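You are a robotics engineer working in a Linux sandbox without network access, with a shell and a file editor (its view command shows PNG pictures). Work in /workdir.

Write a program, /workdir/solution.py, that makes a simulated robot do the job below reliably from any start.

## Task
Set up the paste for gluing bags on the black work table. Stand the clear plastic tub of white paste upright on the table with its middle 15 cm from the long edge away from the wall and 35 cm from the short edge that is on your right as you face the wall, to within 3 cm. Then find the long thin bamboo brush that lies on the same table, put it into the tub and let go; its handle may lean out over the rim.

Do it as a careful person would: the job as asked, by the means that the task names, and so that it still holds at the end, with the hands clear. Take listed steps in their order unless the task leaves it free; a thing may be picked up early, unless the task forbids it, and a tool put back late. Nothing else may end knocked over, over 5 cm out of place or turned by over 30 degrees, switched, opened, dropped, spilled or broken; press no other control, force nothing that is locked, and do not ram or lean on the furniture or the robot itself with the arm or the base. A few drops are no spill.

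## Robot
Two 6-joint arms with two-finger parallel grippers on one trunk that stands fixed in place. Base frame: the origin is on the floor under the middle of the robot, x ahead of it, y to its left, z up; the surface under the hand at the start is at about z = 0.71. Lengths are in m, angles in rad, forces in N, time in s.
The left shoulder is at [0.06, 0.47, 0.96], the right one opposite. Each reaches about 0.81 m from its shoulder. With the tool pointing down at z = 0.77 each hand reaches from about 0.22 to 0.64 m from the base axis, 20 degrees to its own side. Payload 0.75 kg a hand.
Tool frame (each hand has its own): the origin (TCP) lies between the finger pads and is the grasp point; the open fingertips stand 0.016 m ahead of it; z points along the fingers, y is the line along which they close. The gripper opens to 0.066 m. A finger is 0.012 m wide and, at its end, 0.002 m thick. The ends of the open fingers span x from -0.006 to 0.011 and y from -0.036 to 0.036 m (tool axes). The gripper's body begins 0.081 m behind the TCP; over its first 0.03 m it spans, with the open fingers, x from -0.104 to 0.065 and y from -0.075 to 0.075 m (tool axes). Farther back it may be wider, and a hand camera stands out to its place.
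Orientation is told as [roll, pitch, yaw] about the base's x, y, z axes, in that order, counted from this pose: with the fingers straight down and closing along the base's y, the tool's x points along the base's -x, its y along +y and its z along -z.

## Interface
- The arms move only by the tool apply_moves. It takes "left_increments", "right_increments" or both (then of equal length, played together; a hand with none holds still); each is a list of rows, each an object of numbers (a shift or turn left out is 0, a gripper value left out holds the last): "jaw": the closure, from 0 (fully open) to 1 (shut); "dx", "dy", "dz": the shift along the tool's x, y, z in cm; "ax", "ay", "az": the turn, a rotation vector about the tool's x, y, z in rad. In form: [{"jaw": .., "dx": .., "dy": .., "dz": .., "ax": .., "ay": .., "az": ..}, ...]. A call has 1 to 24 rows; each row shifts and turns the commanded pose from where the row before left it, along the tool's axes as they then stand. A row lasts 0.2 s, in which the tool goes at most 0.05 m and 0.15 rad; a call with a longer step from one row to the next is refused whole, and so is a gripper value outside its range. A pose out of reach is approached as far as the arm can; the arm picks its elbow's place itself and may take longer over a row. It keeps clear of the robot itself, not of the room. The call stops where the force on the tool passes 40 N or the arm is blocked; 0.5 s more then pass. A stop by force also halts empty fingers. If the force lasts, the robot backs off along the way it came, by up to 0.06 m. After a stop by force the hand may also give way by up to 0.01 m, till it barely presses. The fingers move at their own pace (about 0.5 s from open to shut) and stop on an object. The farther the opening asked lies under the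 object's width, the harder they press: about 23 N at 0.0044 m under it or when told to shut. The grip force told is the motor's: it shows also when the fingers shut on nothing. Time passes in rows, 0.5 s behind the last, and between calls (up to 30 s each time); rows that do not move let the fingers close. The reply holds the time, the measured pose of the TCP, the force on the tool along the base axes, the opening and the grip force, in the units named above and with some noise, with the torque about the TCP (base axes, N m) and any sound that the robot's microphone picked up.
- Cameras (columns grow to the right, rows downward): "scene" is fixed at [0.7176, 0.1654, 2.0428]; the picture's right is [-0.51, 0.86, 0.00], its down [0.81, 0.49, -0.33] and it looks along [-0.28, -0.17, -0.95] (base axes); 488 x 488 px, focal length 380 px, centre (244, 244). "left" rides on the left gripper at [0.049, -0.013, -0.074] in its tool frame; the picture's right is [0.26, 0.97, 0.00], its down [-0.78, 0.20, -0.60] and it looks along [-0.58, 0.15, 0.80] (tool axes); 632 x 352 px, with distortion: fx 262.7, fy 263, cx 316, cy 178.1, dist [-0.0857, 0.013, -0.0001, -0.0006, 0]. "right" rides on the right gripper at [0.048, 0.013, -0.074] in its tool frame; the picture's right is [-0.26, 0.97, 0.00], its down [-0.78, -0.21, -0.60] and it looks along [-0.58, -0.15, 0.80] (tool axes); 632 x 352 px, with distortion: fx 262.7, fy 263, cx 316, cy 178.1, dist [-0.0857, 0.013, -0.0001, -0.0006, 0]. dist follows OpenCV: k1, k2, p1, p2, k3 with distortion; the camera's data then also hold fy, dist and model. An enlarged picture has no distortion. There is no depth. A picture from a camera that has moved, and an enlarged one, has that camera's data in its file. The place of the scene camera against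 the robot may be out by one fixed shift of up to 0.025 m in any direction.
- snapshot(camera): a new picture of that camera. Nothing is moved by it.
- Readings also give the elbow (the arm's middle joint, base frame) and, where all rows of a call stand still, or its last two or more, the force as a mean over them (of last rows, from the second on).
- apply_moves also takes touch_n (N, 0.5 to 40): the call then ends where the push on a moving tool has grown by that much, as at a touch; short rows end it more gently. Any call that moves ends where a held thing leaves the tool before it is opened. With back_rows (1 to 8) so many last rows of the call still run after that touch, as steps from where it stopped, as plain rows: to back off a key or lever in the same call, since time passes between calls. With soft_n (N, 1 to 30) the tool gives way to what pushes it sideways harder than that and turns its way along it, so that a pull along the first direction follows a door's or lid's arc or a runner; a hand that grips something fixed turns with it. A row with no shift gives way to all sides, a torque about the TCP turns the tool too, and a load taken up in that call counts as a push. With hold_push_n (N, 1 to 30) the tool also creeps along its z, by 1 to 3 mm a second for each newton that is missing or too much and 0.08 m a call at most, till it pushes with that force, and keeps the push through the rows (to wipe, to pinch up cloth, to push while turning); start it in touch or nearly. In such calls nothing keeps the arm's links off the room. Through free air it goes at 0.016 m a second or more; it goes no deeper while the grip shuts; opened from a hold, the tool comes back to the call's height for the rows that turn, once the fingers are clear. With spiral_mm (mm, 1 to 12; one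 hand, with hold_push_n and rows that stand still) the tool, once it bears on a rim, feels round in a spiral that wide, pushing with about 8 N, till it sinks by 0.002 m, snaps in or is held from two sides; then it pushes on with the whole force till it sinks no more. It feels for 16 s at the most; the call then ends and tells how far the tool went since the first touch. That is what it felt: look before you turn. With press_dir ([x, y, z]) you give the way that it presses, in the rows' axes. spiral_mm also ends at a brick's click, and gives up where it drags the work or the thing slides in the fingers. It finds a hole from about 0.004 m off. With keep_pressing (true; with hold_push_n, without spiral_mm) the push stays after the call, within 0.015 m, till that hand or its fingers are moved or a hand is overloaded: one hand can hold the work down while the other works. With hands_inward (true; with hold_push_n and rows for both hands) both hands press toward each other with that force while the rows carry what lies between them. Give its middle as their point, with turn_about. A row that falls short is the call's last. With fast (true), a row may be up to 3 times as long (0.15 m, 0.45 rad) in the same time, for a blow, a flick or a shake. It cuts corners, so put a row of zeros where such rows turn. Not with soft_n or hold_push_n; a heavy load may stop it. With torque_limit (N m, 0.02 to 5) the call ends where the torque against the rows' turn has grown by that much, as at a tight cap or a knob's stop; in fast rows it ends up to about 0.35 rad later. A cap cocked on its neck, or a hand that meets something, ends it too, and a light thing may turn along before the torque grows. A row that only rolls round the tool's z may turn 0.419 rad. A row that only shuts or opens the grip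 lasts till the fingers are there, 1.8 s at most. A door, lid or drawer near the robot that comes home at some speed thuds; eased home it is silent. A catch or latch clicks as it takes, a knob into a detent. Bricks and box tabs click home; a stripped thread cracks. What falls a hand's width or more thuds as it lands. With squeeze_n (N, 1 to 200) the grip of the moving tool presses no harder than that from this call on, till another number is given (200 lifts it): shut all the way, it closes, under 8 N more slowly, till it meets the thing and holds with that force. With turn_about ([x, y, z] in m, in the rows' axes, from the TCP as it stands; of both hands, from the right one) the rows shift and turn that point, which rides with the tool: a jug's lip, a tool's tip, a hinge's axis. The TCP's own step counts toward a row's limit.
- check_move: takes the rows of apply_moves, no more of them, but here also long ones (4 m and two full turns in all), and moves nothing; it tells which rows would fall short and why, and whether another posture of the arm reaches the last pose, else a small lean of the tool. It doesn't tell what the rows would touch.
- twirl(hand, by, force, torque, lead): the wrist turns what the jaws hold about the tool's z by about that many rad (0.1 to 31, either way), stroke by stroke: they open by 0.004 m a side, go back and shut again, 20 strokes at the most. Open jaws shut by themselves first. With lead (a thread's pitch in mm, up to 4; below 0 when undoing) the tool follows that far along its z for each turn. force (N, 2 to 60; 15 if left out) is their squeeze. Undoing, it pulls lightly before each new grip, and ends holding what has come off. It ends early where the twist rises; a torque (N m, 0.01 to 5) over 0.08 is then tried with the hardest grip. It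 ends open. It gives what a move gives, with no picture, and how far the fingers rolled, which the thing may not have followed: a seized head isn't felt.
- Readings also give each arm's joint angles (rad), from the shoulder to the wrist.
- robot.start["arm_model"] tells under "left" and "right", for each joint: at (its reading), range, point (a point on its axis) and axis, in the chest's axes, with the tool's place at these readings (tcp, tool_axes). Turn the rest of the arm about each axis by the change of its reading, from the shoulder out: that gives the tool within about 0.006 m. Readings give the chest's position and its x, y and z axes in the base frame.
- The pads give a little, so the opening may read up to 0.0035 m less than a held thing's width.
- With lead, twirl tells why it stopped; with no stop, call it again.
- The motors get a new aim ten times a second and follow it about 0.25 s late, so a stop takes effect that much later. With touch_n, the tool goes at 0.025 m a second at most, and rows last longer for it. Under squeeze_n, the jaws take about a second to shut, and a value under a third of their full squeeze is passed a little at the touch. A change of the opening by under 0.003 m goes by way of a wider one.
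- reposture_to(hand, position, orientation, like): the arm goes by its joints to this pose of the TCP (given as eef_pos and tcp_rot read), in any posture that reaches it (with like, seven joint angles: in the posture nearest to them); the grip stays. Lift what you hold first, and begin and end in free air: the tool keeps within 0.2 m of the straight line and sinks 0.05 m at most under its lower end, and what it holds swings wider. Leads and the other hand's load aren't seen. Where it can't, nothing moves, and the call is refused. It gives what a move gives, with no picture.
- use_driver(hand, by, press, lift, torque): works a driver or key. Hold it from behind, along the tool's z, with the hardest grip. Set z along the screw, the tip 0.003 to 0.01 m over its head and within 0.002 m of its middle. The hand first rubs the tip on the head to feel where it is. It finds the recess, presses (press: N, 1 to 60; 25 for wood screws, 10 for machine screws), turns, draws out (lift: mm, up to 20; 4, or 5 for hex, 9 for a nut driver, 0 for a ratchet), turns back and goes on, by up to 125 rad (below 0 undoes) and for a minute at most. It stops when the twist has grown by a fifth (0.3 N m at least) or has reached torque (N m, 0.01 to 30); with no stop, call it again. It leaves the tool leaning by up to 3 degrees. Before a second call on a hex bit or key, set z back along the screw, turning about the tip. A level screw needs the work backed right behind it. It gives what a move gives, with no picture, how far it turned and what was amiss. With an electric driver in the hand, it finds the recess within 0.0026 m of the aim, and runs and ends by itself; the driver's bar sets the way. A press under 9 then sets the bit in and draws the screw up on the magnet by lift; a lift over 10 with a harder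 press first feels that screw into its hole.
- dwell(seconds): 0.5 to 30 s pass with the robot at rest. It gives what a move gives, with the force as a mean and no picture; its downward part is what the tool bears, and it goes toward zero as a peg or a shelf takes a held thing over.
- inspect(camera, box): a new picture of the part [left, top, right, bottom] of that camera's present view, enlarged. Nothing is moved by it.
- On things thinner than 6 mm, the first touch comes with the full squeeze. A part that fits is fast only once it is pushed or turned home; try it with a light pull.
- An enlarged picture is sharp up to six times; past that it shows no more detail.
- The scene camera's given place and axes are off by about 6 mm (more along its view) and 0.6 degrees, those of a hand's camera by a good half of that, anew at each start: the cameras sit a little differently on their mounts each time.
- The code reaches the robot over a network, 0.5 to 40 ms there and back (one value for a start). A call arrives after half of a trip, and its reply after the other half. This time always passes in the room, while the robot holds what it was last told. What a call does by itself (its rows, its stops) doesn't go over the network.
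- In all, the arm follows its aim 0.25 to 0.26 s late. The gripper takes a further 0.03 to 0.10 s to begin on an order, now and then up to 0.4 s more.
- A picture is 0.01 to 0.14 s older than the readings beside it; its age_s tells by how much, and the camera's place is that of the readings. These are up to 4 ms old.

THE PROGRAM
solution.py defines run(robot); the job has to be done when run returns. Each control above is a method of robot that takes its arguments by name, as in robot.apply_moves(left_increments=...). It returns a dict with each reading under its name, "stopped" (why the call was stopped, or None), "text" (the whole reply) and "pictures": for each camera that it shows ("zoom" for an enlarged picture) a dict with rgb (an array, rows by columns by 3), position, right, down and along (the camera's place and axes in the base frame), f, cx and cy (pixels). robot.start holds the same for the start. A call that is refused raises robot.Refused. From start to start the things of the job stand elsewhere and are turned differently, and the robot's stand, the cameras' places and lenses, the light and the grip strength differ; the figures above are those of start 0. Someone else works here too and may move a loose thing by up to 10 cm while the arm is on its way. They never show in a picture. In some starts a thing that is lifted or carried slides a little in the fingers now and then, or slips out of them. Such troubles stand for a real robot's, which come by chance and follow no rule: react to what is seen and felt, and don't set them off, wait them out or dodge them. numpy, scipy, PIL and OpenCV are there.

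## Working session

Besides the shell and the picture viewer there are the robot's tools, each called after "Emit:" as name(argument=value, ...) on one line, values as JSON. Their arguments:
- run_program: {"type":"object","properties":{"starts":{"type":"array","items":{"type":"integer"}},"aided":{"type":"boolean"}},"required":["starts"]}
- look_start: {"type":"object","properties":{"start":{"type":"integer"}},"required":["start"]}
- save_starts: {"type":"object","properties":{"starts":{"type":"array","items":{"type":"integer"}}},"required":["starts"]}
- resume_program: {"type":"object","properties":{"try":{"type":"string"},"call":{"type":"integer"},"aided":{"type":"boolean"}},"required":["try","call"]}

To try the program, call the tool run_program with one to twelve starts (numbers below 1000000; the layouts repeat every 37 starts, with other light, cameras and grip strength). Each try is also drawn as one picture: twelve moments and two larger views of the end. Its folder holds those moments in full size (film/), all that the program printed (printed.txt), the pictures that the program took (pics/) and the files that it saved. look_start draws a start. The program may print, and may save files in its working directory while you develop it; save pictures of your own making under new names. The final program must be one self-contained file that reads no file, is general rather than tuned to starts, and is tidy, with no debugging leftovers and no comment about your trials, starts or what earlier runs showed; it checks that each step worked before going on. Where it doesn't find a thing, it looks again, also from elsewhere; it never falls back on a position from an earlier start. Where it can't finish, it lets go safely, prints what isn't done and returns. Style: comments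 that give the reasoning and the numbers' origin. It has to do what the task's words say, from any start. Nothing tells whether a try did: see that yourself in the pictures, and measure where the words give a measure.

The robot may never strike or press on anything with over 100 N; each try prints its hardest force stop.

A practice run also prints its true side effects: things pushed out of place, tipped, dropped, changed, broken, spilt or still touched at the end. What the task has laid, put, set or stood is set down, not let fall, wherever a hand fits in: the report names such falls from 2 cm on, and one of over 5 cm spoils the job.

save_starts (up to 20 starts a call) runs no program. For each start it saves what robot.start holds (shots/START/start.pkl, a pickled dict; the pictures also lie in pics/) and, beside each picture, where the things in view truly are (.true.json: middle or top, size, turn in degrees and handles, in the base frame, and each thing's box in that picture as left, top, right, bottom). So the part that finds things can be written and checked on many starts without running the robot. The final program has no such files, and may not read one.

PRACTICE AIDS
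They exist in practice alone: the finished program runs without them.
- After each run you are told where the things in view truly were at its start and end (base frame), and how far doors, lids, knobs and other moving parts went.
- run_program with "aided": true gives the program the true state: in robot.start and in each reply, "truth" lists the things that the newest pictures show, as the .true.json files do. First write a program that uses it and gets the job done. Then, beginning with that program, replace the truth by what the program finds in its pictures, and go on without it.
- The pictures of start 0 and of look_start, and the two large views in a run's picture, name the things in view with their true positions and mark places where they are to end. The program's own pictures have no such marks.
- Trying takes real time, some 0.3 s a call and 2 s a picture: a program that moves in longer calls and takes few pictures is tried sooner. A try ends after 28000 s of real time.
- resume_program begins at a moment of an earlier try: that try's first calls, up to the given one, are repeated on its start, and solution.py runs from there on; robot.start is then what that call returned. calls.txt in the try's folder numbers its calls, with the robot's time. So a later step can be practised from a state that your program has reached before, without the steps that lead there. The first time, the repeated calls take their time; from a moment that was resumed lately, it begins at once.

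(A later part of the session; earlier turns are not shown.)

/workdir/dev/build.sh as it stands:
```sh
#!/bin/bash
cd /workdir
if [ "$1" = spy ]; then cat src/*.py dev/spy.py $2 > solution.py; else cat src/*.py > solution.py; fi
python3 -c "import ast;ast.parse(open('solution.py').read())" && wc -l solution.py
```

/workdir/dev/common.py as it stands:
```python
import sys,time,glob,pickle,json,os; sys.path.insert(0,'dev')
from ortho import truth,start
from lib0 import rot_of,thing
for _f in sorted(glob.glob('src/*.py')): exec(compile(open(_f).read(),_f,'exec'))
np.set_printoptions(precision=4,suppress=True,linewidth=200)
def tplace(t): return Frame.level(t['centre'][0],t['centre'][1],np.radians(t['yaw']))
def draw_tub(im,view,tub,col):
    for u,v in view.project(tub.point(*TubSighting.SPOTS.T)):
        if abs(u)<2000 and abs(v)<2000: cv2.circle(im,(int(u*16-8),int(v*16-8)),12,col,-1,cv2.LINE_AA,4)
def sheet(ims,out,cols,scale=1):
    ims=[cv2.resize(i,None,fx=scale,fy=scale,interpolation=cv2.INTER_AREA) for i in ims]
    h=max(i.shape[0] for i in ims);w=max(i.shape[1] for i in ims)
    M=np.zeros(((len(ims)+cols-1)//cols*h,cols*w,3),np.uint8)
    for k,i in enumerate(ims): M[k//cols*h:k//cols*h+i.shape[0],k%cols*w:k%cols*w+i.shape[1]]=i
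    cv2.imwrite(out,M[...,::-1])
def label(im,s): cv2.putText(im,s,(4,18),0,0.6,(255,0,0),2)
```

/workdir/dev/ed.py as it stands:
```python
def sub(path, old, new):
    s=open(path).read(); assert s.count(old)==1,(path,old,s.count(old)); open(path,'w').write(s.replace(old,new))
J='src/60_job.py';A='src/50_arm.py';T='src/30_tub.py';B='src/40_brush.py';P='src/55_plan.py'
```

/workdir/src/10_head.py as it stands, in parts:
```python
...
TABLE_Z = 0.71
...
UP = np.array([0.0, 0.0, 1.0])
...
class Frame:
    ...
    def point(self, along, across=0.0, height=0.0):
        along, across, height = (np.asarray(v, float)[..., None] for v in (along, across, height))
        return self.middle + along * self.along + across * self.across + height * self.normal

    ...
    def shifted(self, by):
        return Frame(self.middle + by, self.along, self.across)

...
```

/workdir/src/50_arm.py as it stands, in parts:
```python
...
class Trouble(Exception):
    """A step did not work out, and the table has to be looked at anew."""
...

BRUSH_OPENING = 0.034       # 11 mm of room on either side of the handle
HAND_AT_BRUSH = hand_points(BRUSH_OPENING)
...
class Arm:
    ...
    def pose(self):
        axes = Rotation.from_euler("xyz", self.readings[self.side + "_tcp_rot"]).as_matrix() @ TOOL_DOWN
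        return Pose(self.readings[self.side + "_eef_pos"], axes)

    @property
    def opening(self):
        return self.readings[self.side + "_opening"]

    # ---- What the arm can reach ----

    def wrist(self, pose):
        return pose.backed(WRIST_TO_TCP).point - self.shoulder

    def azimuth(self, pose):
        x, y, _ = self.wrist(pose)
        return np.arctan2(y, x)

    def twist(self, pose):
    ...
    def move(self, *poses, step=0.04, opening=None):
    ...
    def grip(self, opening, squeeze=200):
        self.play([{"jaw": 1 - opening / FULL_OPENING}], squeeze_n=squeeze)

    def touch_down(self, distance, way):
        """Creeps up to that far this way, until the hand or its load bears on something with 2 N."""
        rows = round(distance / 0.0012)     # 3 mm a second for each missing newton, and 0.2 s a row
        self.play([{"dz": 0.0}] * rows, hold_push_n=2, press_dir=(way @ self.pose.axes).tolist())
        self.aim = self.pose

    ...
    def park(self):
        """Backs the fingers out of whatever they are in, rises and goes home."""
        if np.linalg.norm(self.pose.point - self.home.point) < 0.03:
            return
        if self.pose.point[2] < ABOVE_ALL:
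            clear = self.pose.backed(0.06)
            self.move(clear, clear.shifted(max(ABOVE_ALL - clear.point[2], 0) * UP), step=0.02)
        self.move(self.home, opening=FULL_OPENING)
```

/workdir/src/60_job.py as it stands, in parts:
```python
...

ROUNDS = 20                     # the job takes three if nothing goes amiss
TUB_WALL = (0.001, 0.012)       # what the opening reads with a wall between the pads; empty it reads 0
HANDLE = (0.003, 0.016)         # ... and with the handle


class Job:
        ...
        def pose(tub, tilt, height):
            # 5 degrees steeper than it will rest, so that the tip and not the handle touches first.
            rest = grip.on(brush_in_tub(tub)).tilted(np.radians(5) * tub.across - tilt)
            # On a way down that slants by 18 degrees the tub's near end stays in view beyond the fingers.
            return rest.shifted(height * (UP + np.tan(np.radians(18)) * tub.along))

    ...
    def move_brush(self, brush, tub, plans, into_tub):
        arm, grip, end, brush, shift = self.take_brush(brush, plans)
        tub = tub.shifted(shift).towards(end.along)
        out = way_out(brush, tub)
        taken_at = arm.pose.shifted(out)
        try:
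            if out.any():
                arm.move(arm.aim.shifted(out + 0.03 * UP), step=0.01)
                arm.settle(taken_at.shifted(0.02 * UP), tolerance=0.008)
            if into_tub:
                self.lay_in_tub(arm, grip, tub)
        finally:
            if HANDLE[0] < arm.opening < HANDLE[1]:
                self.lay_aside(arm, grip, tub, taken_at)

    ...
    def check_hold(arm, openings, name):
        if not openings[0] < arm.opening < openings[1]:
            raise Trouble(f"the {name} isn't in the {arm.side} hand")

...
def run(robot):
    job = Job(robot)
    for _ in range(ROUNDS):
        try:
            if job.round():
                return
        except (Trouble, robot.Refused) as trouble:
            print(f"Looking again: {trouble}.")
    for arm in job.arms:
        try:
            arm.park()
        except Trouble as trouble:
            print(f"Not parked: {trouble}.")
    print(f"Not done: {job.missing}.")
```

View /tmp/s.png

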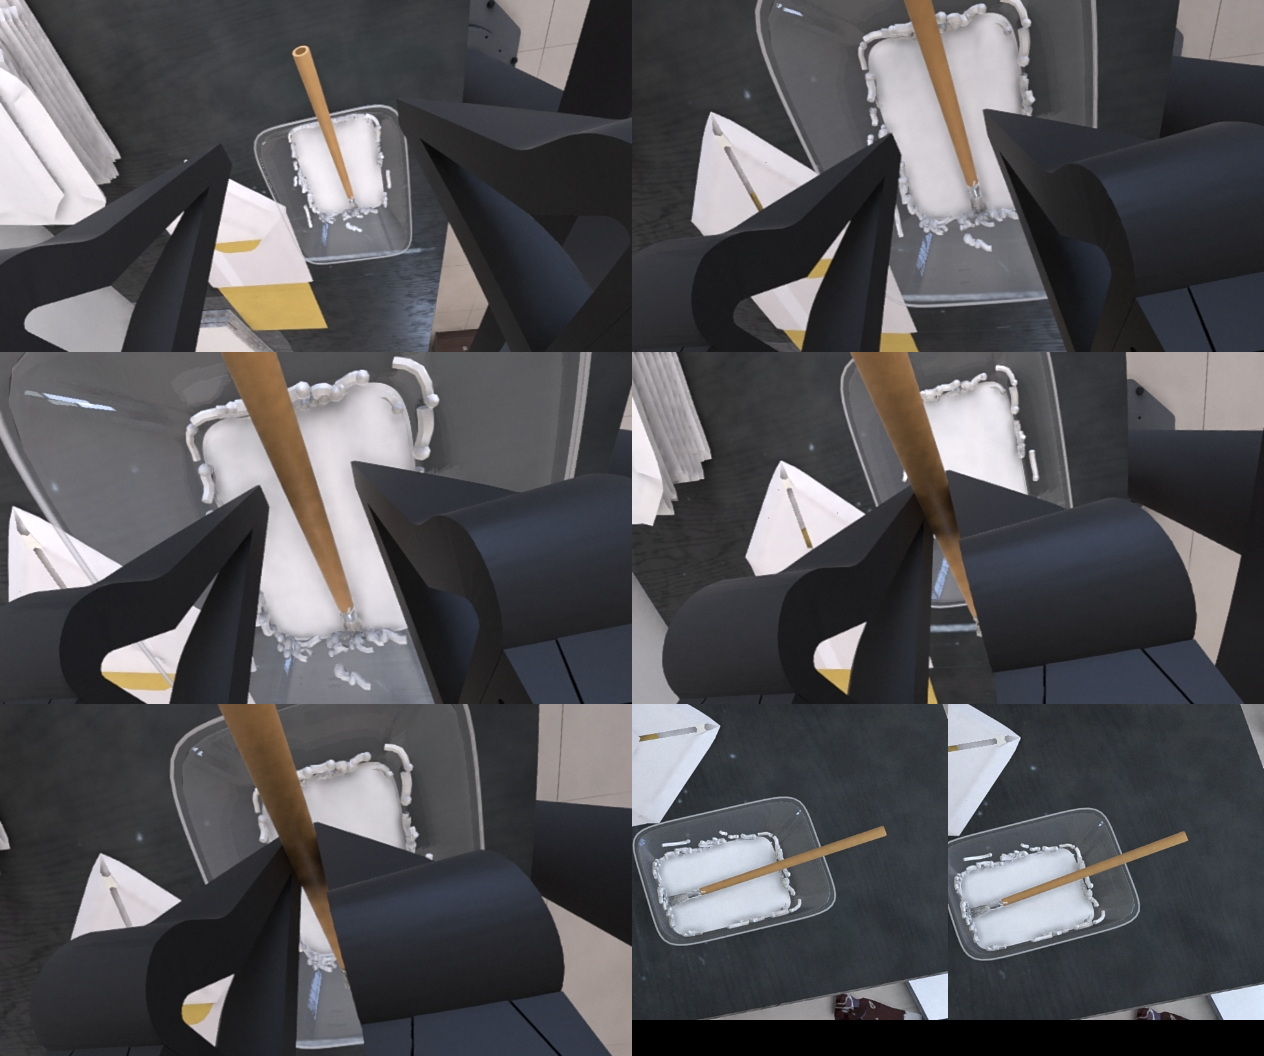

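```bash
cd /workdir; cat dev/slides.py; python3 - <<'EOF'
import glob,re,os
n=0
for d in sorted(glob.glob('runs/0*_start*')):
    if not os.path.exists(d+'/trace.txt') or int(d[5:8])<6: continue
    L=open(d+'/trace.txt').read().splitlines();n+=1
    for i,l in enumerate(L):
        if l.startswith('#') and 'left the tool' in l:
            prev=[x for x in L[:i] if x.startswith('#') and 'apply' in x][-3:]
            f=lambda x:(re.search(r'\[.*?\]',x).group(0),re.search(r'o=([0-9.]+)',x).group(1))
            print(d[5:],re.search(r'row \d+',l).group(0),f(l)[0],'<-',f(prev[-1]),f(prev[-2]))
print(n)
EOF
```

```text
exec(open('dev/common.py').read())
for d in sorted(glob.glob(f'runs/{sys.argv[1]}_start*'),key=lambda s:int(s.split('start')[1])):
    L=pickle.load(open(d+'/log.pkl','rb'))
    cur=None;out=[]
    for c,(n,kw,r) in enumerate(L):
        if n!='apply_moves': continue
        h='left' if 'left_increments' in kw else 'right'
        o=r[h+'_opening']; T={t['name']:t for t in r.get('truth',[]) or []}
        P=Pose(r[h+'_eef_pos'],rot_of(r[h+'_tcp_rot']))
        if o<0.016:
            nm='bamboo paste brush' if o>0.0068 else 'clear paste tub'
            if nm in T:
                t=T[nm]; loc=(np.array(t['centre'])-P.point)@P.axes*1000
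                out.append(f"{nm[0]}{c}:{loc[0]:.0f},{loc[1]:.0f},{loc[2]:.0f}/o{o*1000:.0f}"+(f"/t{t['tilt']}" if nm[0]=='c' else '')+(' STOP' if r['stopped'] else ''))
        elif out and out[-1]!='\n   ': out.append('\n   ')
    print(d,'\n    '+' '.join(out).rstrip())
009_start10 row 9 [0.3592, -0.1849, 0.8848] <- ('[0.4053, -0.1044, 0.8855]', '0.0084') ('[0.4074, -0.102, 0.7887]', '0.0084')
009_start5 row 3 [0.3877, -0.1084, 0.7705] <- ('[0.393, -0.0892, 0.8123]', '0.0094') ('[0.3926, -0.0887, 0.8126]', '0.0086')
010_start24 row 9 [0.5633, -0.2945, 0.8623] <- ('[0.569, -0.2915, 0.7276]', '0.0084') ('[0.5672, -0.2915, 0.728]', '0.0198')
011_start22 row 9 [0.5435, -0.3526, 0.8624] <- ('[0.5498, -0.3538, 0.7248]', '0.0087') ('[0.5508, -0.3543, 0.7251]', '0.0199')
011_start38 row 3 [0.448, -0.0956, 0.7608] <- ('[0.4503, -0.0842, 0.8006]', '0.0092') ('[0.4504, -0.0834, 0.8058]', '0.0084')
011_start47 row 9 [0.2392, -0.2722, 0.8778] <- ('[0.2433, -0.2694, 0.727]', '0.0088') ('[0.2436, -0.2698, 0.7274]', '0.0194')
011_start47 row 9 [0.285, -0.318, 0.8795] <- ('[0.2908, -0.3163, 0.7262]', '0.0086') ('[0.2903, -0.3167, 0.7265]', '0.02')
012_start41 row 1 [0.4962, -0.3772, 0.8754] <- ('[0.4947, -0.3785, 0.8689]', '0.0') ('[0.4979, -0.377, 0.7267]', '0.0084')
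012_start43 row 9 [0.5527, -0.1859, 0.8415] <- ('[0.5578, -0.1857, 0.727]', '0.0083') ('[0.5572, -0.1864, 0.7275]', '0.0202')
012_start44 row 5 [0.4259, -0.1949, 0.7661] <- ('[0.4377, -0.1664, 0.821]', '0.0092') ('[0.4372, -0.1654, 0.8222]', '0.0085')
013_start49 row 9 [0.4833, -0.3066, 0.8682] <- ('[0.4901, -0.3122, 0.7251]', '0.0084') ('[0.4898, -0.3109, 0.7252]', '0.021')
013_start53 row 9 [0.4331, -0.3534, 0.8508] <- ('[0.4352, -0.3525, 0.7272]', '0.0087') ('[0.435, -0.3525, 0.7277]', '0.0201')
014_start58 row 4 [0.4352, -0.1839, 0.7506] <- ('[0.4524, -0.1626, 0.8046]', '0.0065') ('[0.452, -0.1624, 0.8064]', '0.0061')
014_start62 row 9 [0.5375, -0.2544, 0.8453] <- ('[0.5403, -0.253, 0.729]', '0.0086') ('[0.5405, -0.2539, 0.7296]', '0.0203')
014_start62 row 7 [0.3977, -0.1225, 0.8746] <- ('[0.5307, -0.2527, 0.8613]', '0.0086') ('[0.5376, -0.2524, 0.7305]', '0.0086')
015_start62 row 1 [0.4705, -0.1897, 0.7714] <- ('[0.4717, -0.1891, 0.7729]', '0.0086') ('[0.4741, -0.1883, 0.779]', '0.0097')
016_start6 row 4 [0.549, -0.2124, 0.7419] <- ('[0.5537, -0.2116, 0.7304]', '0.007') ('[0.5533, -0.2127, 0.7297]', '0.0203')
016_start6 row 4 [0.5529, -0.2082, 0.7458] <- ('[0.5551, -0.208, 0.7291]', '0.0083') ('[0.5551, -0.2086, 0.7298]', '0.0203')
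016_start9 row 9 [0.5014, -0.4201, 0.8694] <- ('[0.5077, -0.4227, 0.7257]', '0.0086') ('[0.5083, -0.4228, 0.7262]', '0.0203')
017_start11 row 9 [0.514, -0.2867, 0.8465] <- ('[0.5169, -0.2851, 0.7292]', '0.0086') ('[0.5151, -0.2854, 0.7288]', '0.0127')
106
```

```bash
cd /workdir; dev/build.sh; cmp solution.py /tmp/solution_v1.py && echo same
```

```text
1332 solution.py
same
```

Emit:
run_program(starts=[20350,31451,42552,53653,64754,75855,86956,98057,109158,220259,331360,442461])

```text
start 20350: the program ran to its end; ended at 85 s after 59 calls; force stops 0; side effects: none; picture: runs/027_start20350/film.png
truly, at the start (base frame, m): clear paste tub middle [0.402, 0.165, 0.745], turned -90.0 degrees; black work table top [0.61, 0.1, 0.71], turned -90.0 degrees; bamboo paste brush middle [0.472, -0.434, 0.715], turned -145.0 degrees; yellow card former middle [0.598, 0.092, 0.711], turned 0.0 degrees; unfinished paper bag middle [0.598, -0.035, 0.712], its own corners [[0.594, -0.1, 0.716], [0.602, -0.1, 0.716], [0.703, 0.1, 0.711], [0.493, 0.1, 0.711]], 85% lying open
truly, at the end (base frame, m): clear paste tub middle [0.392, -0.147, 0.745], turned -91.0 degrees; black work table top [0.61, 0.1, 0.71], turned -90.0 degrees; bamboo paste brush middle [0.39, -0.197, 0.766], turned 88.0 degrees
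Done: the tub stands 4 mm from its place, with the brush in it.

start 31451: the program ran to its end; ended at 103 s after 76 calls; force stops 0; side effects: none; picture: runs/027_start31451/film.png
truly, at the start (base frame, m): clear paste tub middle [0.457, 0.073, 0.745], turned -90.0 degrees; black work table top [0.66, 0.2, 0.71], turned -90.0 degrees; bamboo paste brush middle [0.431, -0.185, 0.715], turned -5.0 degrees
truly, at the end (base frame, m): clear paste tub middle [0.435, -0.049, 0.745], turned -91.0 degrees; black work table top [0.66, 0.2, 0.71], turned -90.0 degrees; bamboo paste brush middle [0.443, -0.098, 0.767], turned 92.0 degrees
Looking again: the right arm stopped: stopped in row 9 (right hand): the held thing left the tool; the commanded pose is now the measured one.
Done: the tub stands 3 mm from its place, with the brush in it.

start 42552: the program ran to its end; ended at 92 s after 67 calls; force stops 0; side effects: none; picture: runs/027_start42552/film.png
truly, at the start (base frame, m): clear paste tub middle [0.364, 0.035, 0.745], turned -90.0 degrees; black work table top [0.609, 0.15, 0.71], turned -90.0 degrees; bamboo paste brush middle [0.456, -0.3, 0.715], turned -172.0 degrees; unfinished paper bag middle [0.598, 0.015, 0.712], its own corners [[0.594, -0.05, 0.716], [0.602, -0.05, 0.716], [0.703, 0.15, 0.711], [0.493, 0.15, 0.711]], 85% lying open
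truly, at the end (base frame, m): clear paste tub middle [0.391, -0.098, 0.745], turned -89.0 degrees; black work table top [0.609, 0.15, 0.71], turned -90.0 degrees; bamboo paste brush middle [0.395, -0.048, 0.766], turned -90.0 degrees
Looking again: the brush isn't where it was.
Done: the tub stands 4 mm from its place, with the brush in it.

start 53653: the program ran to its end; ended at 79 s after 57 calls; force stops 0; side effects: none; picture: runs/027_start53653/film.png
truly, at the start (base frame, m): clear paste tub middle [0.327, 0.095, 0.745], turned -90.0 degrees; black work table top [0.61, 0.15, 0.71], turned -90.0 degrees; bamboo paste brush middle [0.556, -0.231, 0.715], turned 111.0 degrees
truly, at the end (base frame, m): clear paste tub middle [0.39, -0.105, 0.745], turned -90.0 degrees; black work table top [0.61, 0.15, 0.71], turned -90.0 degrees; bamboo paste brush middle [0.392, -0.155, 0.766], turned 92.0 degrees
Done: the tub stands 2 mm from its place, with the brush in it.

start 64754: the program ran to its end; ended at 96 s after 70 calls; force stops 0; side effects: none; picture: runs/027_start64754/film.png
truly, at the start (base frame, m): clear paste tub middle [0.352, 0.271, 0.745], turned -90.0 degrees; black work table top [0.61, 0.15, 0.71], turned -90.0 degrees; bamboo paste brush middle [0.49, -0.359, 0.715], turned -77.0 degrees; unfinished paper bag middle [0.598, 0.015, 0.712], its own corners [[0.594, -0.05, 0.716], [0.602, -0.05, 0.716], [0.703, 0.15, 0.711], [0.493, 0.15, 0.711]], 85% lying open; yellow card former middle [0.598, 0.142, 0.711], turned 0.0 degrees
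truly, at the end (base frame, m): clear paste tub middle [0.396, -0.105, 0.745], turned -90.0 degrees; black work table top [0.61, 0.15, 0.71], turned -90.0 degrees; bamboo paste brush middle [0.4, -0.154, 0.766], turned 91.0 degrees
Looking again: the brush isn't where it was.
Done: the tub stands 9 mm from its place, with the brush in it.

start 75855: the program ran to its end; ended at 75 s after 53 calls; force stops 0; side effects: none; picture: runs/027_start75855/film.png
truly, at the start (base frame, m): clear paste tub middle [0.357, 0.107, 0.745], turned -90.0 degrees; black work table top [0.61, 0.2, 0.71], turned -90.0 degrees; bamboo paste brush middle [0.482, -0.285, 0.715], turned 25.0 degrees; unfinished paper bag middle [0.598, 0.065, 0.712], its own corners [[0.594, 0.0, 0.716], [0.602, 0.0, 0.716], [0.703, 0.2, 0.711], [0.493, 0.2, 0.711]], 85% lying open; yellow card former middle [0.598, 0.192, 0.711], turned 0.0 degrees
truly, at the end (base frame, m): clear paste tub middle [0.387, -0.049, 0.745], turned -92.0 degrees; black work table top [0.61, 0.2, 0.71], turned -90.0 degrees; bamboo paste brush middle [0.388, -0.099, 0.766], turned 90.0 degrees
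Done: the tub stands 4 mm from its place, with the brush in it.

start 86956: the program ran to its end; ended at 76 s after 55 calls; force stops 0; side effects: none; picture: runs/027_start86956/film.png
truly, at the start (base frame, m): clear paste tub middle [0.338, 0.23, 0.745], turned -90.0 degrees; black work table top [0.61, 0.15, 0.71], turned -90.0 degrees; bamboo paste brush middle [0.564, -0.216, 0.715], turned 109.0 degrees
truly, at the end (base frame, m): clear paste tub middle [0.388, -0.108, 0.745], turned -92.0 degrees; black work table top [0.61, 0.15, 0.71], turned -90.0 degrees; bamboo paste brush middle [0.386, -0.158, 0.766], turned 86.0 degrees
Done: the tub stands 6 mm from its place, with the brush in it.

start 98057: the program ran to its end; ended at 91 s after 63 calls; force stops 0; side effects: none; picture: runs/027_start98057/film.png
truly, at the start (base frame, m): clear paste tub middle [0.406, 0.128, 0.745], turned -90.0 degrees; black work table top [0.61, 0.1, 0.71], turned -90.0 degrees; bamboo paste brush middle [0.479, -0.396, 0.715], turned 105.0 degrees; yellow card former middle [0.598, 0.092, 0.711], turned 0.0 degrees; unfinished paper bag middle [0.598, -0.035, 0.712], its own corners [[0.594, -0.1, 0.716], [0.602, -0.1, 0.716], [0.703, 0.1, 0.711], [0.493, 0.1, 0.711]], 85% lying open
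truly, at the end (base frame, m): clear paste tub middle [0.39, -0.153, 0.745], turned -87.0 degrees; black work table top [0.61, 0.1, 0.71], turned -90.0 degrees; bamboo paste brush middle [0.394, -0.203, 0.766], turned 92.0 degrees
Looking again: the brush isn't where it was.
Done: the tub stands 4 mm from its place, with the brush in it.

start 109158: the program ran to its end; ended at 105 s after 73 calls; force stops 0; side effects: none; picture: runs/027_start109158/film.png
truly, at the start (base frame, m): clear paste tub middle [0.318, 0.103, 0.745], turned -90.0 degrees; black work table top [0.61, 0.15, 0.71], turned -90.0 degrees; bamboo paste brush middle [0.425, -0.262, 0.715], turned 174.0 degrees; yellow card former middle [0.598, 0.142, 0.711], turned 0.0 degrees; unfinished paper bag middle [0.598, 0.015, 0.712], its own corners [[0.594, -0.05, 0.716], [0.602, -0.05, 0.716], [0.703, 0.15, 0.711], [0.493, 0.15, 0.711]], 85% lying open
truly, at the end (base frame, m): clear paste tub middle [0.386, -0.104, 0.745], turned -88.0 degrees; black work table top [0.61, 0.15, 0.71], turned -90.0 degrees; bamboo paste brush middle [0.385, -0.154, 0.766], turned 90.0 degrees
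Looking again: the brush isn't where it was.
Done: the tub stands 6 mm from its place, with the brush in it.

start 220259: the program ran to its end; ended at 79 s after 56 calls; force stops 0; side effects: none; picture: runs/027_start220259/film.png
truly, at the start (base frame, m): clear paste tub middle [0.358, 0.087, 0.745], turned -90.0 degrees; black work table top [0.61, 0.1, 0.71], turned -90.0 degrees; bamboo paste brush middle [0.485, -0.362, 0.715], turned 13.0 degrees; yellow card former middle [0.598, 0.092, 0.711], turned 0.0 degrees; unfinished paper bag middle [0.598, -0.035, 0.712], its own corners [[0.594, -0.1, 0.716], [0.602, -0.1, 0.716], [0.703, 0.1, 0.711], [0.493, 0.1, 0.711]], 85% lying open
truly, at the end (base frame, m): clear paste tub middle [0.389, -0.154, 0.745], turned -90.0 degrees; black work table top [0.61, 0.1, 0.71], turned -90.0 degrees; bamboo paste brush middle [0.385, -0.204, 0.766], turned 90.0 degrees
Done: the tub stands 4 mm from its place, with the brush in it.

start 331360: the program ran to its end; ended at 74 s after 52 calls; force stops 0; side effects: none; picture: runs/027_start331360/film.png
truly, at the start (base frame, m): clear paste tub middle [0.357, 0.037, 0.745], turned -90.0 degrees; black work table top [0.61, 0.15, 0.71], turned -90.0 degrees; bamboo paste brush middle [0.538, -0.263, 0.715], turned 83.0 degrees; paper bag middle [0.772, -0.248, 0.79], its own corners [[0.705, -0.236, 0.792], [0.704, -0.244, 0.792], [0.891, -0.369, 0.79], [0.916, -0.16, 0.789]], 81% lying open
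truly, at the end (base frame, m): clear paste tub middle [0.395, -0.097, 0.745], turned -90.0 degrees; black work table top [0.61, 0.15, 0.71], turned -90.0 degrees; bamboo paste brush middle [0.388, -0.147, 0.766], turned 89.0 degrees
Done: the tub stands 6 mm from its place, with the brush in it.

start 442461: the program ran to its end; ended at 80 s after 55 calls; force stops 0; side effects: none; picture: runs/027_start442461/film.png
truly, at the start (base frame, m): clear paste tub middle [0.468, 0.025, 0.745], turned -90.0 degrees; black work table top [0.66, 0.15, 0.71], turned -90.0 degrees; bamboo paste brush middle [0.551, -0.363, 0.715], turned -180.0 degrees
truly, at the end (base frame, m): clear paste tub middle [0.445, -0.086, 0.745], turned -92.0 degrees; black work table top [0.66, 0.15, 0.71], turned -90.0 degrees; bamboo paste brush middle [0.433, -0.036, 0.766], turned -87.0 degrees
Done: the tub stands 11 mm from its place, with the brush in it.
```

```bash
cd /workdir; cat > /tmp/e.py <<'EOF'
exec(open('dev/ed.py').read())
sub(A,'''        """Backs the fingers out of whatever they are in, rises and goes home."""
        if np.linalg.norm(self.pose.point - self.home.point) < 0.03:
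            return
''','''        """Sets down what the hand may still hold, backs the fingers out, rises and goes home."""
        if np.linalg.norm(self.pose.point - self.home.point) < 0.03:
            return
        if self.holds(HANDLE):
            try:
                self.touch_down(self.pose.point[2] - TABLE_Z, -UP)
            finally:
                self.grip(BRUSH_OPENING)
''')
sub(A,'''    # ---- What the arm can reach ----
''','''    def holds(self, openings):
        return openings[0] < self.opening < openings[1]

    # ---- What the arm can reach ----
''')
sub(A,'''BRUSH_OPENING = 0.034 ''','''TUB_WALL = (0.001, 0.012)   # what the opening reads with a wall between the pads; empty it reads 0
HANDLE = (0.003, 0.016)     # ... and with the brush's handle
BRUSH_OPENING = 0.034 ''')
sub(J,'''ROUNDS = 20                     # the job takes three if nothing goes amiss
TUB_WALL = (0.001, 0.012)       # what the opening reads with a wall between the pads; empty it reads 0
HANDLE = (0.003, 0.016)         # ... and with the handle
''','''ROUNDS = 20     # the job takes three if nothing goes amiss
''')
sub(J,"            if HANDLE[0] < arm.opening < HANDLE[1]:\n","            if arm.holds(HANDLE):\n")
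sub(J,"        if not openings[0] < arm.opening < openings[1]:\n","        if not arm.holds(openings):\n")
sub(J,'''        except Trouble as trouble:
            print(f"Not parked''','''        except (Trouble, robot.Refused) as trouble:
            print(f"Not parked''')
EOF
python3 /tmp/e.py; cat > dev/f_stuck.py <<'EOF'

_state = {}
_lt, _la = Job.lay_in_tub, Job.lay_aside
def _lay(self, arm, grip, tub):
    if _state.get('done'): return _lt(self, arm, grip, tub)
    arm.move(arm.aim.shifted(0.14 * UP), step=0.02)
    raise Trouble('FAULT one')
def _aside(self, *a):
    if _state.get('done'): return _la(self, *a)
    _state['done'] = True
    raise Trouble('FAULT two')
Job.lay_in_tub, Job.lay_aside = _lay, _aside
EOF
dev/build.sh spy dev/f_stuck.py
```

```text
1414 solution.py
```

Emit:
run_program(starts=[4,12,20], aided=true)

```text
start 4: the program ran to its end; ended at 142 s after 83 calls; force stops 0; side effects: none; picture: runs/028_start4/film.png
truly, at the start (base frame, m): clear paste tub middle [0.352, 0.271, 0.745], turned -90.0 degrees; black work table top [0.61, 0.15, 0.71], turned -90.0 degrees; bamboo paste brush middle [0.49, -0.359, 0.715], turned -77.0 degrees; yellow card former middle [0.598, 0.142, 0.711], turned 0.0 degrees; unfinished paper bag middle [0.598, 0.015, 0.712], its own corners [[0.594, -0.05, 0.716], [0.602, -0.05, 0.716], [0.703, 0.15, 0.711], [0.493, 0.15, 0.711]], 85% lying open
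truly, at the end (base frame, m): clear paste tub middle [0.391, -0.105, 0.745], turned -89.0 degrees; black work table top [0.61, 0.15, 0.71], turned -90.0 degrees; bamboo paste brush middle [0.396, -0.155, 0.766], turned 93.0 degrees
#0 start | T [0.352, 0.271, 0.745] y-90 t0 z0.71 | B [0.49, -0.359, 0.715] y-77 t0 z0.709
Looking again: FAULT two.
Done: the tub stands 5 mm from its place, with the brush in it.

start 12: the program ran to its end; ended at 146 s after 92 calls; force stops 0; side effects: none; picture: runs/028_start12/film.png
truly, at the start (base frame, m): clear paste tub middle [0.351, 0.116, 0.745], turned -90.0 degrees; black work table top [0.61, 0.15, 0.71], turned -90.0 degrees; bamboo paste brush middle [0.504, -0.307, 0.715], turned -179.0 degrees
truly, at the end (base frame, m): clear paste tub middle [0.392, -0.097, 0.745], turned -91.0 degrees; black work table top [0.61, 0.15, 0.71], turned -90.0 degrees; bamboo paste brush middle [0.389, -0.147, 0.766], turned 91.0 degrees
#0 start | T [0.351, 0.116, 0.745] y-90 t0 z0.71 | B [0.504, -0.307, 0.715] y-179 t0 z0.709
Looking again: the brush isn't where it was.
Looking again: FAULT two.
Done: the tub stands 7 mm from its place, with the brush in it.

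start 20: the program ran to its end; ended at 147 s after 95 calls; force stops 0; side effects: none; picture: runs/028_start20/film.png
truly, at the start (base frame, m): clear paste tub middle [0.361, 0.039, 0.745], turned -90.0 degrees; black work table top [0.609, 0.1, 0.71], turned -90.0 degrees; bamboo paste brush middle [0.391, -0.414, 0.715], turned -32.0 degrees; unfinished paper bag middle [0.598, -0.035, 0.712], its own corners [[0.594, -0.1, 0.716], [0.602, -0.1, 0.716], [0.703, 0.1, 0.711], [0.493, 0.1, 0.711]], 85% lying open; yellow card former middle [0.598, 0.093, 0.711], turned 0.0 degrees
truly, at the end (base frame, m): clear paste tub middle [0.39, -0.155, 0.745], turned -88.0 degrees; black work table top [0.609, 0.1, 0.71], turned -90.0 degrees; bamboo paste brush middle [0.386, -0.204, 0.766], turned 91.0 degrees
#0 start | T [0.361, 0.039, 0.745] y-90 t0 z0.71 | B [0.391, -0.414, 0.715] y-32 t0 z0.709
Looking again: the brush isn't where it was.
Looking again: FAULT two.
Done: the tub stands 3 mm from its place, with the brush in it.
```

```bash
cd /workdir; for s in 4 12 20; do grep -A11 "FAULT two" runs/028_start$s/trace.txt | cut -c1-170; done
```

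```text
Looking again: FAULT two.
#43 apply t=67.3 r [0.4947, -0.3656, 0.8775] o=0.0087 F=[2.9, 0.1, 6.1] push | B [0.491, -0.357, 0.865] y-77 t1 z0.857
#44 apply t=72.7 r [0.4951, -0.3655, 0.858] o=0.0087 F=[2.2, 0.2, 5.0] push | B [0.492, -0.357, 0.845] y-77 t1 z0.838
#45 apply t=78.0 r [0.4968, -0.3649, 0.8279] o=0.0087 F=[3.0, 0.2, 5.9] push | B [0.493, -0.357, 0.815] y-77 t1 z0.808
#46 apply t=83.3 r [0.4979, -0.3647, 0.7982] o=0.0087 F=[-0.9, -0.9, 5.1] push | B [0.494, -0.357, 0.785] y-77 t1 z0.778
#47 apply t=88.6 r [0.4985, -0.3643, 0.7686] o=0.0087 F=[-0.5, 0.2, 5.0] push | B [0.495, -0.357, 0.755] y-77 t1 z0.749
#48 apply t=94.0 r [0.4973, -0.3643, 0.7391] o=0.0087 F=[-7.2, -2.6, 5.9] push | B [0.494, -0.357, 0.726] y-77 t1 z0.72
#49 apply t=94.9 r [0.4974, -0.3644, 0.7373] o=0.0087 F=[-6.0, -2.9, 5.0] push | B [0.494, -0.357, 0.724] y-77 t1 z0.718
#50 apply t=95.8 r [0.4968, -0.3646, 0.7363] o=0.0334 F=[-9.3, -3.7, 6.0] | B [0.494, -0.357, 0.715] y-77 t0 z0.709
#51 apply t=98.0 r [0.4887, -0.3547, 0.8603] o=0.0334 F=[0.3, -0.5, -8.5]
#52 apply t=100.7 r [0.1232, -0.2221, 1.0087] o=0.0657 F=[0.8, 1.4, -8.5]
#53 snaps scene
Looking again: FAULT two.
#56 apply t=79.9 r [0.529, -0.2525, 0.8268] o=0.0086 F=[-0.6, -0.3, 4.7] push | B [0.53, -0.254, 0.816] y179 t2 z0.808
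#57 apply t=85.2 r [0.5309, -0.252, 0.7889] o=0.0086 F=[2.4, 0.4, 5.2] push | B [0.531, -0.253, 0.779] y178 t2 z0.77
#58 apply t=90.5 r [0.5287, -0.253, 0.7485] o=0.0086 F=[-20.6, -8.1, 5.2] push | B [0.529, -0.254, 0.738] y178 t1 z0.731
#59 apply t=95.9 r [0.5314, -0.2518, 0.7257] o=0.0086 F=[-5.8, -3.1, 9.6] push | B [0.532, -0.253, 0.715] y179 t1 z0.709
#60 apply t=98.6 r [0.5317, -0.2516, 0.7257] o=0.0086 F=[-8.9, -4.7, 7.4] push
#61 apply t=99.5 r [0.5313, -0.2464, 0.726] o=0.0333 F=[-2.4, 1.1, 5.4] | B [0.532, -0.253, 0.715] y179 t0 z0.709
#62 apply t=101.8 r [0.5359, -0.2478, 0.8529] o=0.0336 F=[-3.1, 0.4, -9.3]
#63 apply t=107.1 r [0.1207, -0.2183, 1.0123] o=0.0656 F=[2.6, 11.8, 0.9]
#64 snaps scene
#65 inspe
#66 inspe
Looking again: FAULT two.
#57 apply t=79.2 r [0.4752, -0.44, 0.842] o=0.0084 F=[2.3, 0.3, 6.1] push | B [0.463, -0.431, 0.828] y-33 t9 z0.802
#58 apply t=84.6 r [0.4762, -0.4398, 0.8153] o=0.0084 F=[3.4, 1.1, 5.9] push | B [0.464, -0.43, 0.802] y-33 t9 z0.776
#59 apply t=89.9 r [0.4775, -0.4396, 0.7897] o=0.0084 F=[3.2, 0.6, 4.6] push | B [0.465, -0.43, 0.776] y-33 t9 z0.75
#60 apply t=95.2 r [0.4775, -0.4397, 0.7647] o=0.0084 F=[3.2, 0.5, 5.8] push | B [0.465, -0.429, 0.751] y-33 t9 z0.725
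#61 apply t=99.7 r [0.4751, -0.44, 0.7427] o=0.0084 F=[-5.7, -0.9, 6.7] push | B [0.463, -0.43, 0.73] y-33 t6 z0.71
#62 apply t=101.5 r [0.4752, -0.44, 0.7427] o=0.0344 F=[-3.3, -0.4, -0.1] | B [0.464, -0.43, 0.715] y-33 t0 z0.709
#63 apply t=103.4 r [0.4633, -0.4373, 0.8638] o=0.0344 F=[-1.7, -1.8, -9.5]
#64 apply t=106.3 r [0.1229, -0.2233, 1.0136] o=0.066 F=[-1.1, -10.4, -6.5]
#65 snaps scene
#66 inspe
#67 inspe
```

```bash
cd /workdir; cat > /tmp/e.py <<'EOF'
exec(open('dev/ed.py').read())
sub(A,"                self.touch_down(self.pose.point[2] - TABLE_Z, -UP)\n","                self.touch_down(self.pose.point[2] - TABLE_Z + 0.02, -UP)   # friction takes up the first 2 cm\n")
EOF
python3 /tmp/e.py; dev/build.sh; cp solution.py /tmp/solution_v2.py; awk 'length>120' solution.py; grep -n "open(\|truth\|pickle\|print(" solution.py; diff /tmp/solution_v1.py solution.py; python3 - <<'EOF'
import ast,re
s=open('/workdir/solution.py').read();t=ast.parse(s)
names=[n.name for n in ast.walk(t) if isinstance(n,(ast.FunctionDef,ast.ClassDef))]+[x.id for n in t.body if isinstance(n,ast.Assign) for y in n.targets for x in ast.walk(y) if isinstance(x,ast.Name)]+[a.name for n in t.body if isinstance(n,ast.ImportFrom) for a in n.names]
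print('used once only:',[n for n in names if len(re.findall(r'\b'+n+r'\b',s))<2])
EOF
```

```text
1340 solution.py
1308:            print(f"Done: the tub stands {1000 * miss:.0f} mm from its place, with the brush in it.")
1334:            print(f"Looking again: {trouble}.")
1339:            print(f"Not parked: {trouble}.")
1340:    print(f"Not done: {job.missing}.")
655a656,657
> TUB_WALL = (0.001, 0.012)   # what the opening reads with a wall between the pads; empty it reads 0
> HANDLE = (0.003, 0.016)     # ... and with the brush's handle
688a691,693
>     def holds(self, openings):
>         return openings[0] < self.opening < openings[1]
> 
797c802
<         """Backs the fingers out of whatever they are in, rises and goes home."""
---
>         """Sets down what the hand may still hold, backs the fingers out, rises and goes home."""
799a805,809
>         if self.holds(HANDLE):
>             try:
>                 self.touch_down(self.pose.point[2] - TABLE_Z + 0.02, -UP)   # friction takes up the first 2 cm
>             finally:
>                 self.grip(BRUSH_OPENING)
918,920c928
< ROUNDS = 20                     # the job takes three if nothing goes amiss
< TUB_WALL = (0.001, 0.012)       # what the opening reads with a wall between the pads; empty it reads 0
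< HANDLE = (0.003, 0.016)         # ... and with the handle
---
> ROUNDS = 20     # the job takes three if nothing goes amiss
1250c1258
<             if HANDLE[0] < arm.opening < HANDLE[1]:
---
>             if arm.holds(HANDLE):
1277c1285
<         if not openings[0] < arm.opening < openings[1]:
---
>         if not arm.holds(openings):
1330c1338
<         except Trouble as trouble:
---
>         except (Trouble, robot.Refused) as trouble:
used once only: ['carried']
```

Emit:
run_program(starts=[500018,500019,500020,500021,500022,500023,500024,500025,500026,500027,500028,500029])

```text
start 500018: the program ran to its end; ended at 85 s after 56 calls; force stops 0; side effects: none; picture: runs/029_start500018/film.png
truly, at the start (base frame, m): clear paste tub middle [0.402, 0.165, 0.745], turned -90.0 degrees; black work table top [0.61, 0.1, 0.71], turned -90.0 degrees; bamboo paste brush middle [0.472, -0.434, 0.715], turned -145.0 degrees; unfinished paper bag middle [0.598, -0.035, 0.712], its own corners [[0.594, -0.1, 0.716], [0.602, -0.1, 0.716], [0.703, 0.1, 0.711], [0.493, 0.1, 0.711]], 85% lying open
truly, at the end (base frame, m): clear paste tub middle [0.389, -0.158, 0.745], turned -91.0 degrees; black work table top [0.61, 0.1, 0.71], turned -90.0 degrees; bamboo paste brush middle [0.391, -0.208, 0.766], turned 89.0 degrees
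Done: the tub stands 11 mm from its place, with the brush in it.

start 500019: the program ran to its end; ended at 103 s after 76 calls; force stops 0; side effects: none; picture: runs/029_start500019/film.png
truly, at the start (base frame, m): clear paste tub middle [0.457, 0.073, 0.745], turned -90.0 degrees; black work table top [0.66, 0.2, 0.71], turned -90.0 degrees; bamboo paste brush middle [0.431, -0.185, 0.715], turned -5.0 degrees; unfinished paper bag middle [0.648, 0.065, 0.712], its own corners [[0.644, 0.0, 0.716], [0.652, 0.0, 0.716], [0.753, 0.2, 0.711], [0.543, 0.2, 0.711]], 85% lying open; yellow card former middle [0.648, 0.192, 0.711], turned 0.0 degrees
truly, at the end (base frame, m): clear paste tub middle [0.44, -0.048, 0.745], turned -91.0 degrees; black work table top [0.66, 0.2, 0.71], turned -90.0 degrees; bamboo paste brush middle [0.439, -0.097, 0.766], turned 89.0 degrees
Done: the tub stands 1 mm from its place, with the brush in it.

start 500020: the program ran to its end; ended at 77 s after 55 calls; force stops 0; side effects: none; picture: runs/029_start500020/film.png
truly, at the start (base frame, m): clear paste tub middle [0.364, 0.035, 0.745], turned -90.0 degrees; black work table top [0.609, 0.15, 0.71], turned -90.0 degrees; bamboo paste brush middle [0.456, -0.3, 0.715], turned -172.0 degrees; paper bag middle [0.772, -0.248, 0.79], its own corners [[0.705, -0.236, 0.792], [0.704, -0.244, 0.792], [0.891, -0.369, 0.79], [0.916, -0.16, 0.789]], 81% lying open; paper bag middle [0.808, -0.278, 0.793], its own corners [[0.741, -0.268, 0.794], [0.743, -0.26, 0.794], [0.96, -0.202, 0.792], [0.916, -0.409, 0.788]], 80% lying open; unfinished paper bag middle [0.598, 0.015, 0.712], its own corners [[0.594, -0.05, 0.716],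 [0.602, -0.05, 0.716], [0.703, 0.15, 0.711], [0.493, 0.15, 0.711]], 85% lying open; paper bag middle [0.825, -0.263, 0.78], turned 84.0 degrees; paper bag middle [0.815, -0.265, 0.763], turned 83.0 degrees; paper bag middle [0.828, -0.257, 0.786], turned 83.0 degrees; paper bag middle [0.817, -0.255, 0.769], turned 81.0 degrees; yellow card former middle [0.598, 0.143, 0.711], turned 0.0 degrees; paper bag middle [0.814, -0.277, 0.746], turned 86.0 degrees; paper bag middle [0.812, -0.28, 0.741], turned 85.0 degrees; paper bag middle [0.821, -0.279, 0.752], turned 86.0 degrees; paper bag middle [0.81, -0.279, 0.735], turned 84.0 degrees; paper bag middle [0.808, -0.282, 0.73], turned 84.0 degrees
truly, at the end (base frame, m): clear paste tub middle [0.398, -0.106, 0.745], turned -93.0 degrees; black work table top [0.609, 0.15, 0.71], turned -90.0 degrees; bamboo paste brush middle [0.393, -0.056, 0.766], turned -90.0 degrees
Done: the tub stands 8 mm from its place, with the brush in it.

start 500021: the program ran to its end; ended at 76 s after 54 calls; force stops 0; side effects: none; picture: runs/029_start500021/film.png
truly, at the start (base frame, m): clear paste tub middle [0.327, 0.095, 0.745], turned -90.0 degrees; black work table top [0.61, 0.15, 0.71], turned -90.0 degrees; bamboo paste brush middle [0.556, -0.231, 0.715], turned 111.0 degrees; yellow card former middle [0.598, 0.142, 0.711], turned 0.0 degrees; unfinished paper bag middle [0.598, 0.015, 0.712], its own corners [[0.594, -0.05, 0.716], [0.602, -0.05, 0.716], [0.703, 0.15, 0.711], [0.493, 0.15, 0.711]], 85% lying open
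truly, at the end (base frame, m): clear paste tub middle [0.389, -0.1, 0.745], turned -87.0 degrees; black work table top [0.61, 0.15, 0.71], turned -90.0 degrees; bamboo paste brush middle [0.386, -0.149, 0.766], turned 92.0 degrees
Done: the tub stands 2 mm from its place, with the brush in it.

start 500022: the program ran to its end; ended at 97 s after 69 calls; force stops 0; side effects: none; picture: runs/029_start500022/film.png
truly, at the start (base frame, m): clear paste tub middle [0.352, 0.271, 0.745], turned -90.0 degrees; black work table top [0.61, 0.15, 0.71], turned -90.0 degrees; bamboo paste brush middle [0.49, -0.359, 0.715], turned -77.0 degrees; yellow card former middle [0.598, 0.142, 0.711], turned 0.0 degrees; unfinished paper bag middle [0.598, 0.015, 0.712], its own corners [[0.594, -0.05, 0.716], [0.602, -0.05, 0.716], [0.703, 0.15, 0.711], [0.493, 0.15, 0.711]], 85% lying open
truly, at the end (base frame, m): clear paste tub middle [0.394, -0.109, 0.745], turned -92.0 degrees; black work table top [0.61, 0.15, 0.71], turned -90.0 degrees; bamboo paste brush middle [0.389, -0.158, 0.766], turned 89.0 degrees
Looking again: the brush isn't where it was.
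Done: the tub stands 9 mm from its place, with the brush in it.

start 500023: the program ran to its end; ended at 88 s after 67 calls; force stops 0; side effects: none; picture: runs/029_start500023/film.png
truly, at the start (base frame, m): clear paste tub middle [0.357, 0.107, 0.745], turned -90.0 degrees; black work table top [0.61, 0.2, 0.71], turned -90.0 degrees; bamboo paste brush middle [0.482, -0.285, 0.715], turned 25.0 degrees; unfinished paper bag middle [0.598, 0.065, 0.712], its own corners [[0.594, 0.0, 0.716], [0.602, 0.0, 0.716], [0.703, 0.2, 0.711], [0.493, 0.2, 0.711]], 85% lying open; yellow card former middle [0.598, 0.192, 0.711], turned 0.0 degrees
truly, at the end (base frame, m): clear paste tub middle [0.392, -0.049, 0.745], turned -91.0 degrees; black work table top [0.61, 0.2, 0.71], turned -90.0 degrees; bamboo paste brush middle [0.391, -0.099, 0.766], turned 90.0 degrees
Looking again: the brush isn't where it was.
Done: the tub stands 3 mm from its place, with the brush in it.

start 500024: the program ran to its end; ended at 76 s after 55 calls; force stops 0; side effects: none; picture: runs/029_start500024/film.png
truly, at the start (base frame, m): clear paste tub middle [0.338, 0.23, 0.745], turned -90.0 degrees; black work table top [0.609, 0.15, 0.71], turned -90.0 degrees; bamboo paste brush middle [0.564, -0.216, 0.715], turned 109.0 degrees; unfinished paper bag middle [0.598, 0.015, 0.712], its own corners [[0.594, -0.05, 0.716], [0.602, -0.05, 0.716], [0.703, 0.15, 0.711], [0.493, 0.15, 0.711]], 85% lying open; yellow card former middle [0.598, 0.143, 0.711], turned 0.0 degrees; paper bag middle [0.772, -0.248, 0.79], its own corners [[0.705, -0.236, 0.792], [0.704, -0.244, 0.792], [0.891, -0.369, 0.79], [0.916, -0.16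, 0.789]], 81% lying open
truly, at the end (base frame, m): clear paste tub middle [0.386, -0.104, 0.745], turned -94.0 degrees; black work table top [0.609, 0.15, 0.71], turned -90.0 degrees; bamboo paste brush middle [0.385, -0.154, 0.766], turned 87.0 degrees
Done: the tub stands 7 mm from its place, with the brush in it.

start 500025: the program ran to its end; ended at 145 s after 106 calls; force stops 0; side effects: none; picture: runs/029_start500025/film.png
truly, at the start (base frame, m): clear paste tub middle [0.406, 0.128, 0.745], turned -90.0 degrees; black work table top [0.609, 0.1, 0.71], turned -90.0 degrees; bamboo paste brush middle [0.479, -0.396, 0.715], turned 105.0 degrees; yellow card former middle [0.598, 0.093, 0.711], turned 0.0 degrees; unfinished paper bag middle [0.598, -0.035, 0.712], its own corners [[0.594, -0.1, 0.716], [0.602, -0.1, 0.716], [0.703, 0.1, 0.711], [0.493, 0.1, 0.711]], 85% lying open
truly, at the end (base frame, m): clear paste tub middle [0.393, -0.155, 0.745], turned -90.0 degrees; black work table top [0.609, 0.1, 0.71], turned -90.0 degrees; bamboo paste brush middle [0.393, -0.204, 0.766], turned 90.0 degrees
Looking again: the brush isn't where it was.
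Looking again: the right arm stopped: stopped in row 9 (right hand): the held thing left the tool; the commanded pose is now the measured one.
Looking again: the right arm stopped: stopped in row 8 (right hand): the held thing left the tool; the commanded pose is now the measured one.
Done: the tub stands 8 mm from its place, with the brush in it.

start 500026: the program ran to its end; ended at 80 s after 56 calls; force stops 0; side effects: none; picture: runs/029_start500026/film.png
truly, at the start (base frame, m): clear paste tub middle [0.318, 0.103, 0.745], turned -90.0 degrees; black work table top [0.61, 0.15, 0.71], turned -90.0 degrees; bamboo paste brush middle [0.425, -0.262, 0.715], turned 174.0 degrees
truly, at the end (base frame, m): clear paste tub middle [0.394, -0.104, 0.745], turned -89.0 degrees; black work table top [0.61, 0.15, 0.71], turned -90.0 degrees; bamboo paste brush middle [0.397, -0.153, 0.766], turned 91.0 degrees
Done: the tub stands 6 mm from its place, with the brush in it.

start 500027: the program ran to its end; ended at 82 s after 59 calls; force stops 0; side effects: none; picture: runs/029_start500027/film.png
truly, at the start (base frame, m): clear paste tub middle [0.401, 0.092, 0.745], turned -90.0 degrees; black work table top [0.66, 0.1, 0.71], turned -90.0 degrees; bamboo paste brush middle [0.518, -0.3, 0.715], turned -171.0 degrees; yellow card former middle [0.648, 0.092, 0.711], turned 0.0 degrees; unfinished paper bag middle [0.648, -0.035, 0.712], its own corners [[0.644, -0.1, 0.716], [0.652, -0.1, 0.716], [0.753, 0.1, 0.711], [0.543, 0.1, 0.711]], 85% lying open
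truly, at the end (base frame, m): clear paste tub middle [0.453, -0.157, 0.745], turned -93.0 degrees; black work table top [0.66, 0.1, 0.71], turned -90.0 degrees; bamboo paste brush middle [0.46, -0.108, 0.766], turned -94.0 degrees
Done: the tub stands 13 mm from its place, with the brush in it.

start 500028: the program ran to its end; ended at 80 s after 57 calls; force stops 0; side effects: none; picture: runs/029_start500028/film.png
truly, at the start (base frame, m): clear paste tub middle [0.583, 0.2, 0.745], turned -135.0 degrees; black work table top [0.749, -0.042, 0.71], turned -135.0 degrees; bamboo paste brush middle [0.311, -0.195, 0.715], turned 134.0 degrees
truly, at the end (base frame, m): clear paste tub middle [0.422, -0.068, 0.745], turned -135.0 degrees; black work table top [0.749, -0.042, 0.71], turned -135.0 degrees; bamboo paste brush middle [0.39, -0.107, 0.766], turned 46.0 degrees
Done: the tub stands 8 mm from its place, with the brush in it.

start 500029: the program ran to its end; ended at 89 s after 64 calls; force stops 0; side effects: none; picture: runs/029_start500029/film.png
truly, at the start (base frame, m): clear paste tub middle [0.352, 0.197, 0.745], turned -90.0 degrees; black work table top [0.609, 0.15, 0.71], turned -90.0 degrees; bamboo paste brush middle [0.603, -0.303, 0.715], turned 91.0 degrees; yellow card former middle [0.598, 0.143, 0.711], turned 0.0 degrees
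truly, at the end (base frame, m): clear paste tub middle [0.394, -0.104, 0.745], turned -91.0 degrees; black work table top [0.609, 0.15, 0.71], turned -90.0 degrees; bamboo paste brush middle [0.382, -0.153, 0.766], turned 88.0 degrees
Looking again: the brush isn't where it was.
Done: the tub stands 7 mm from its place, with the brush in it.
```

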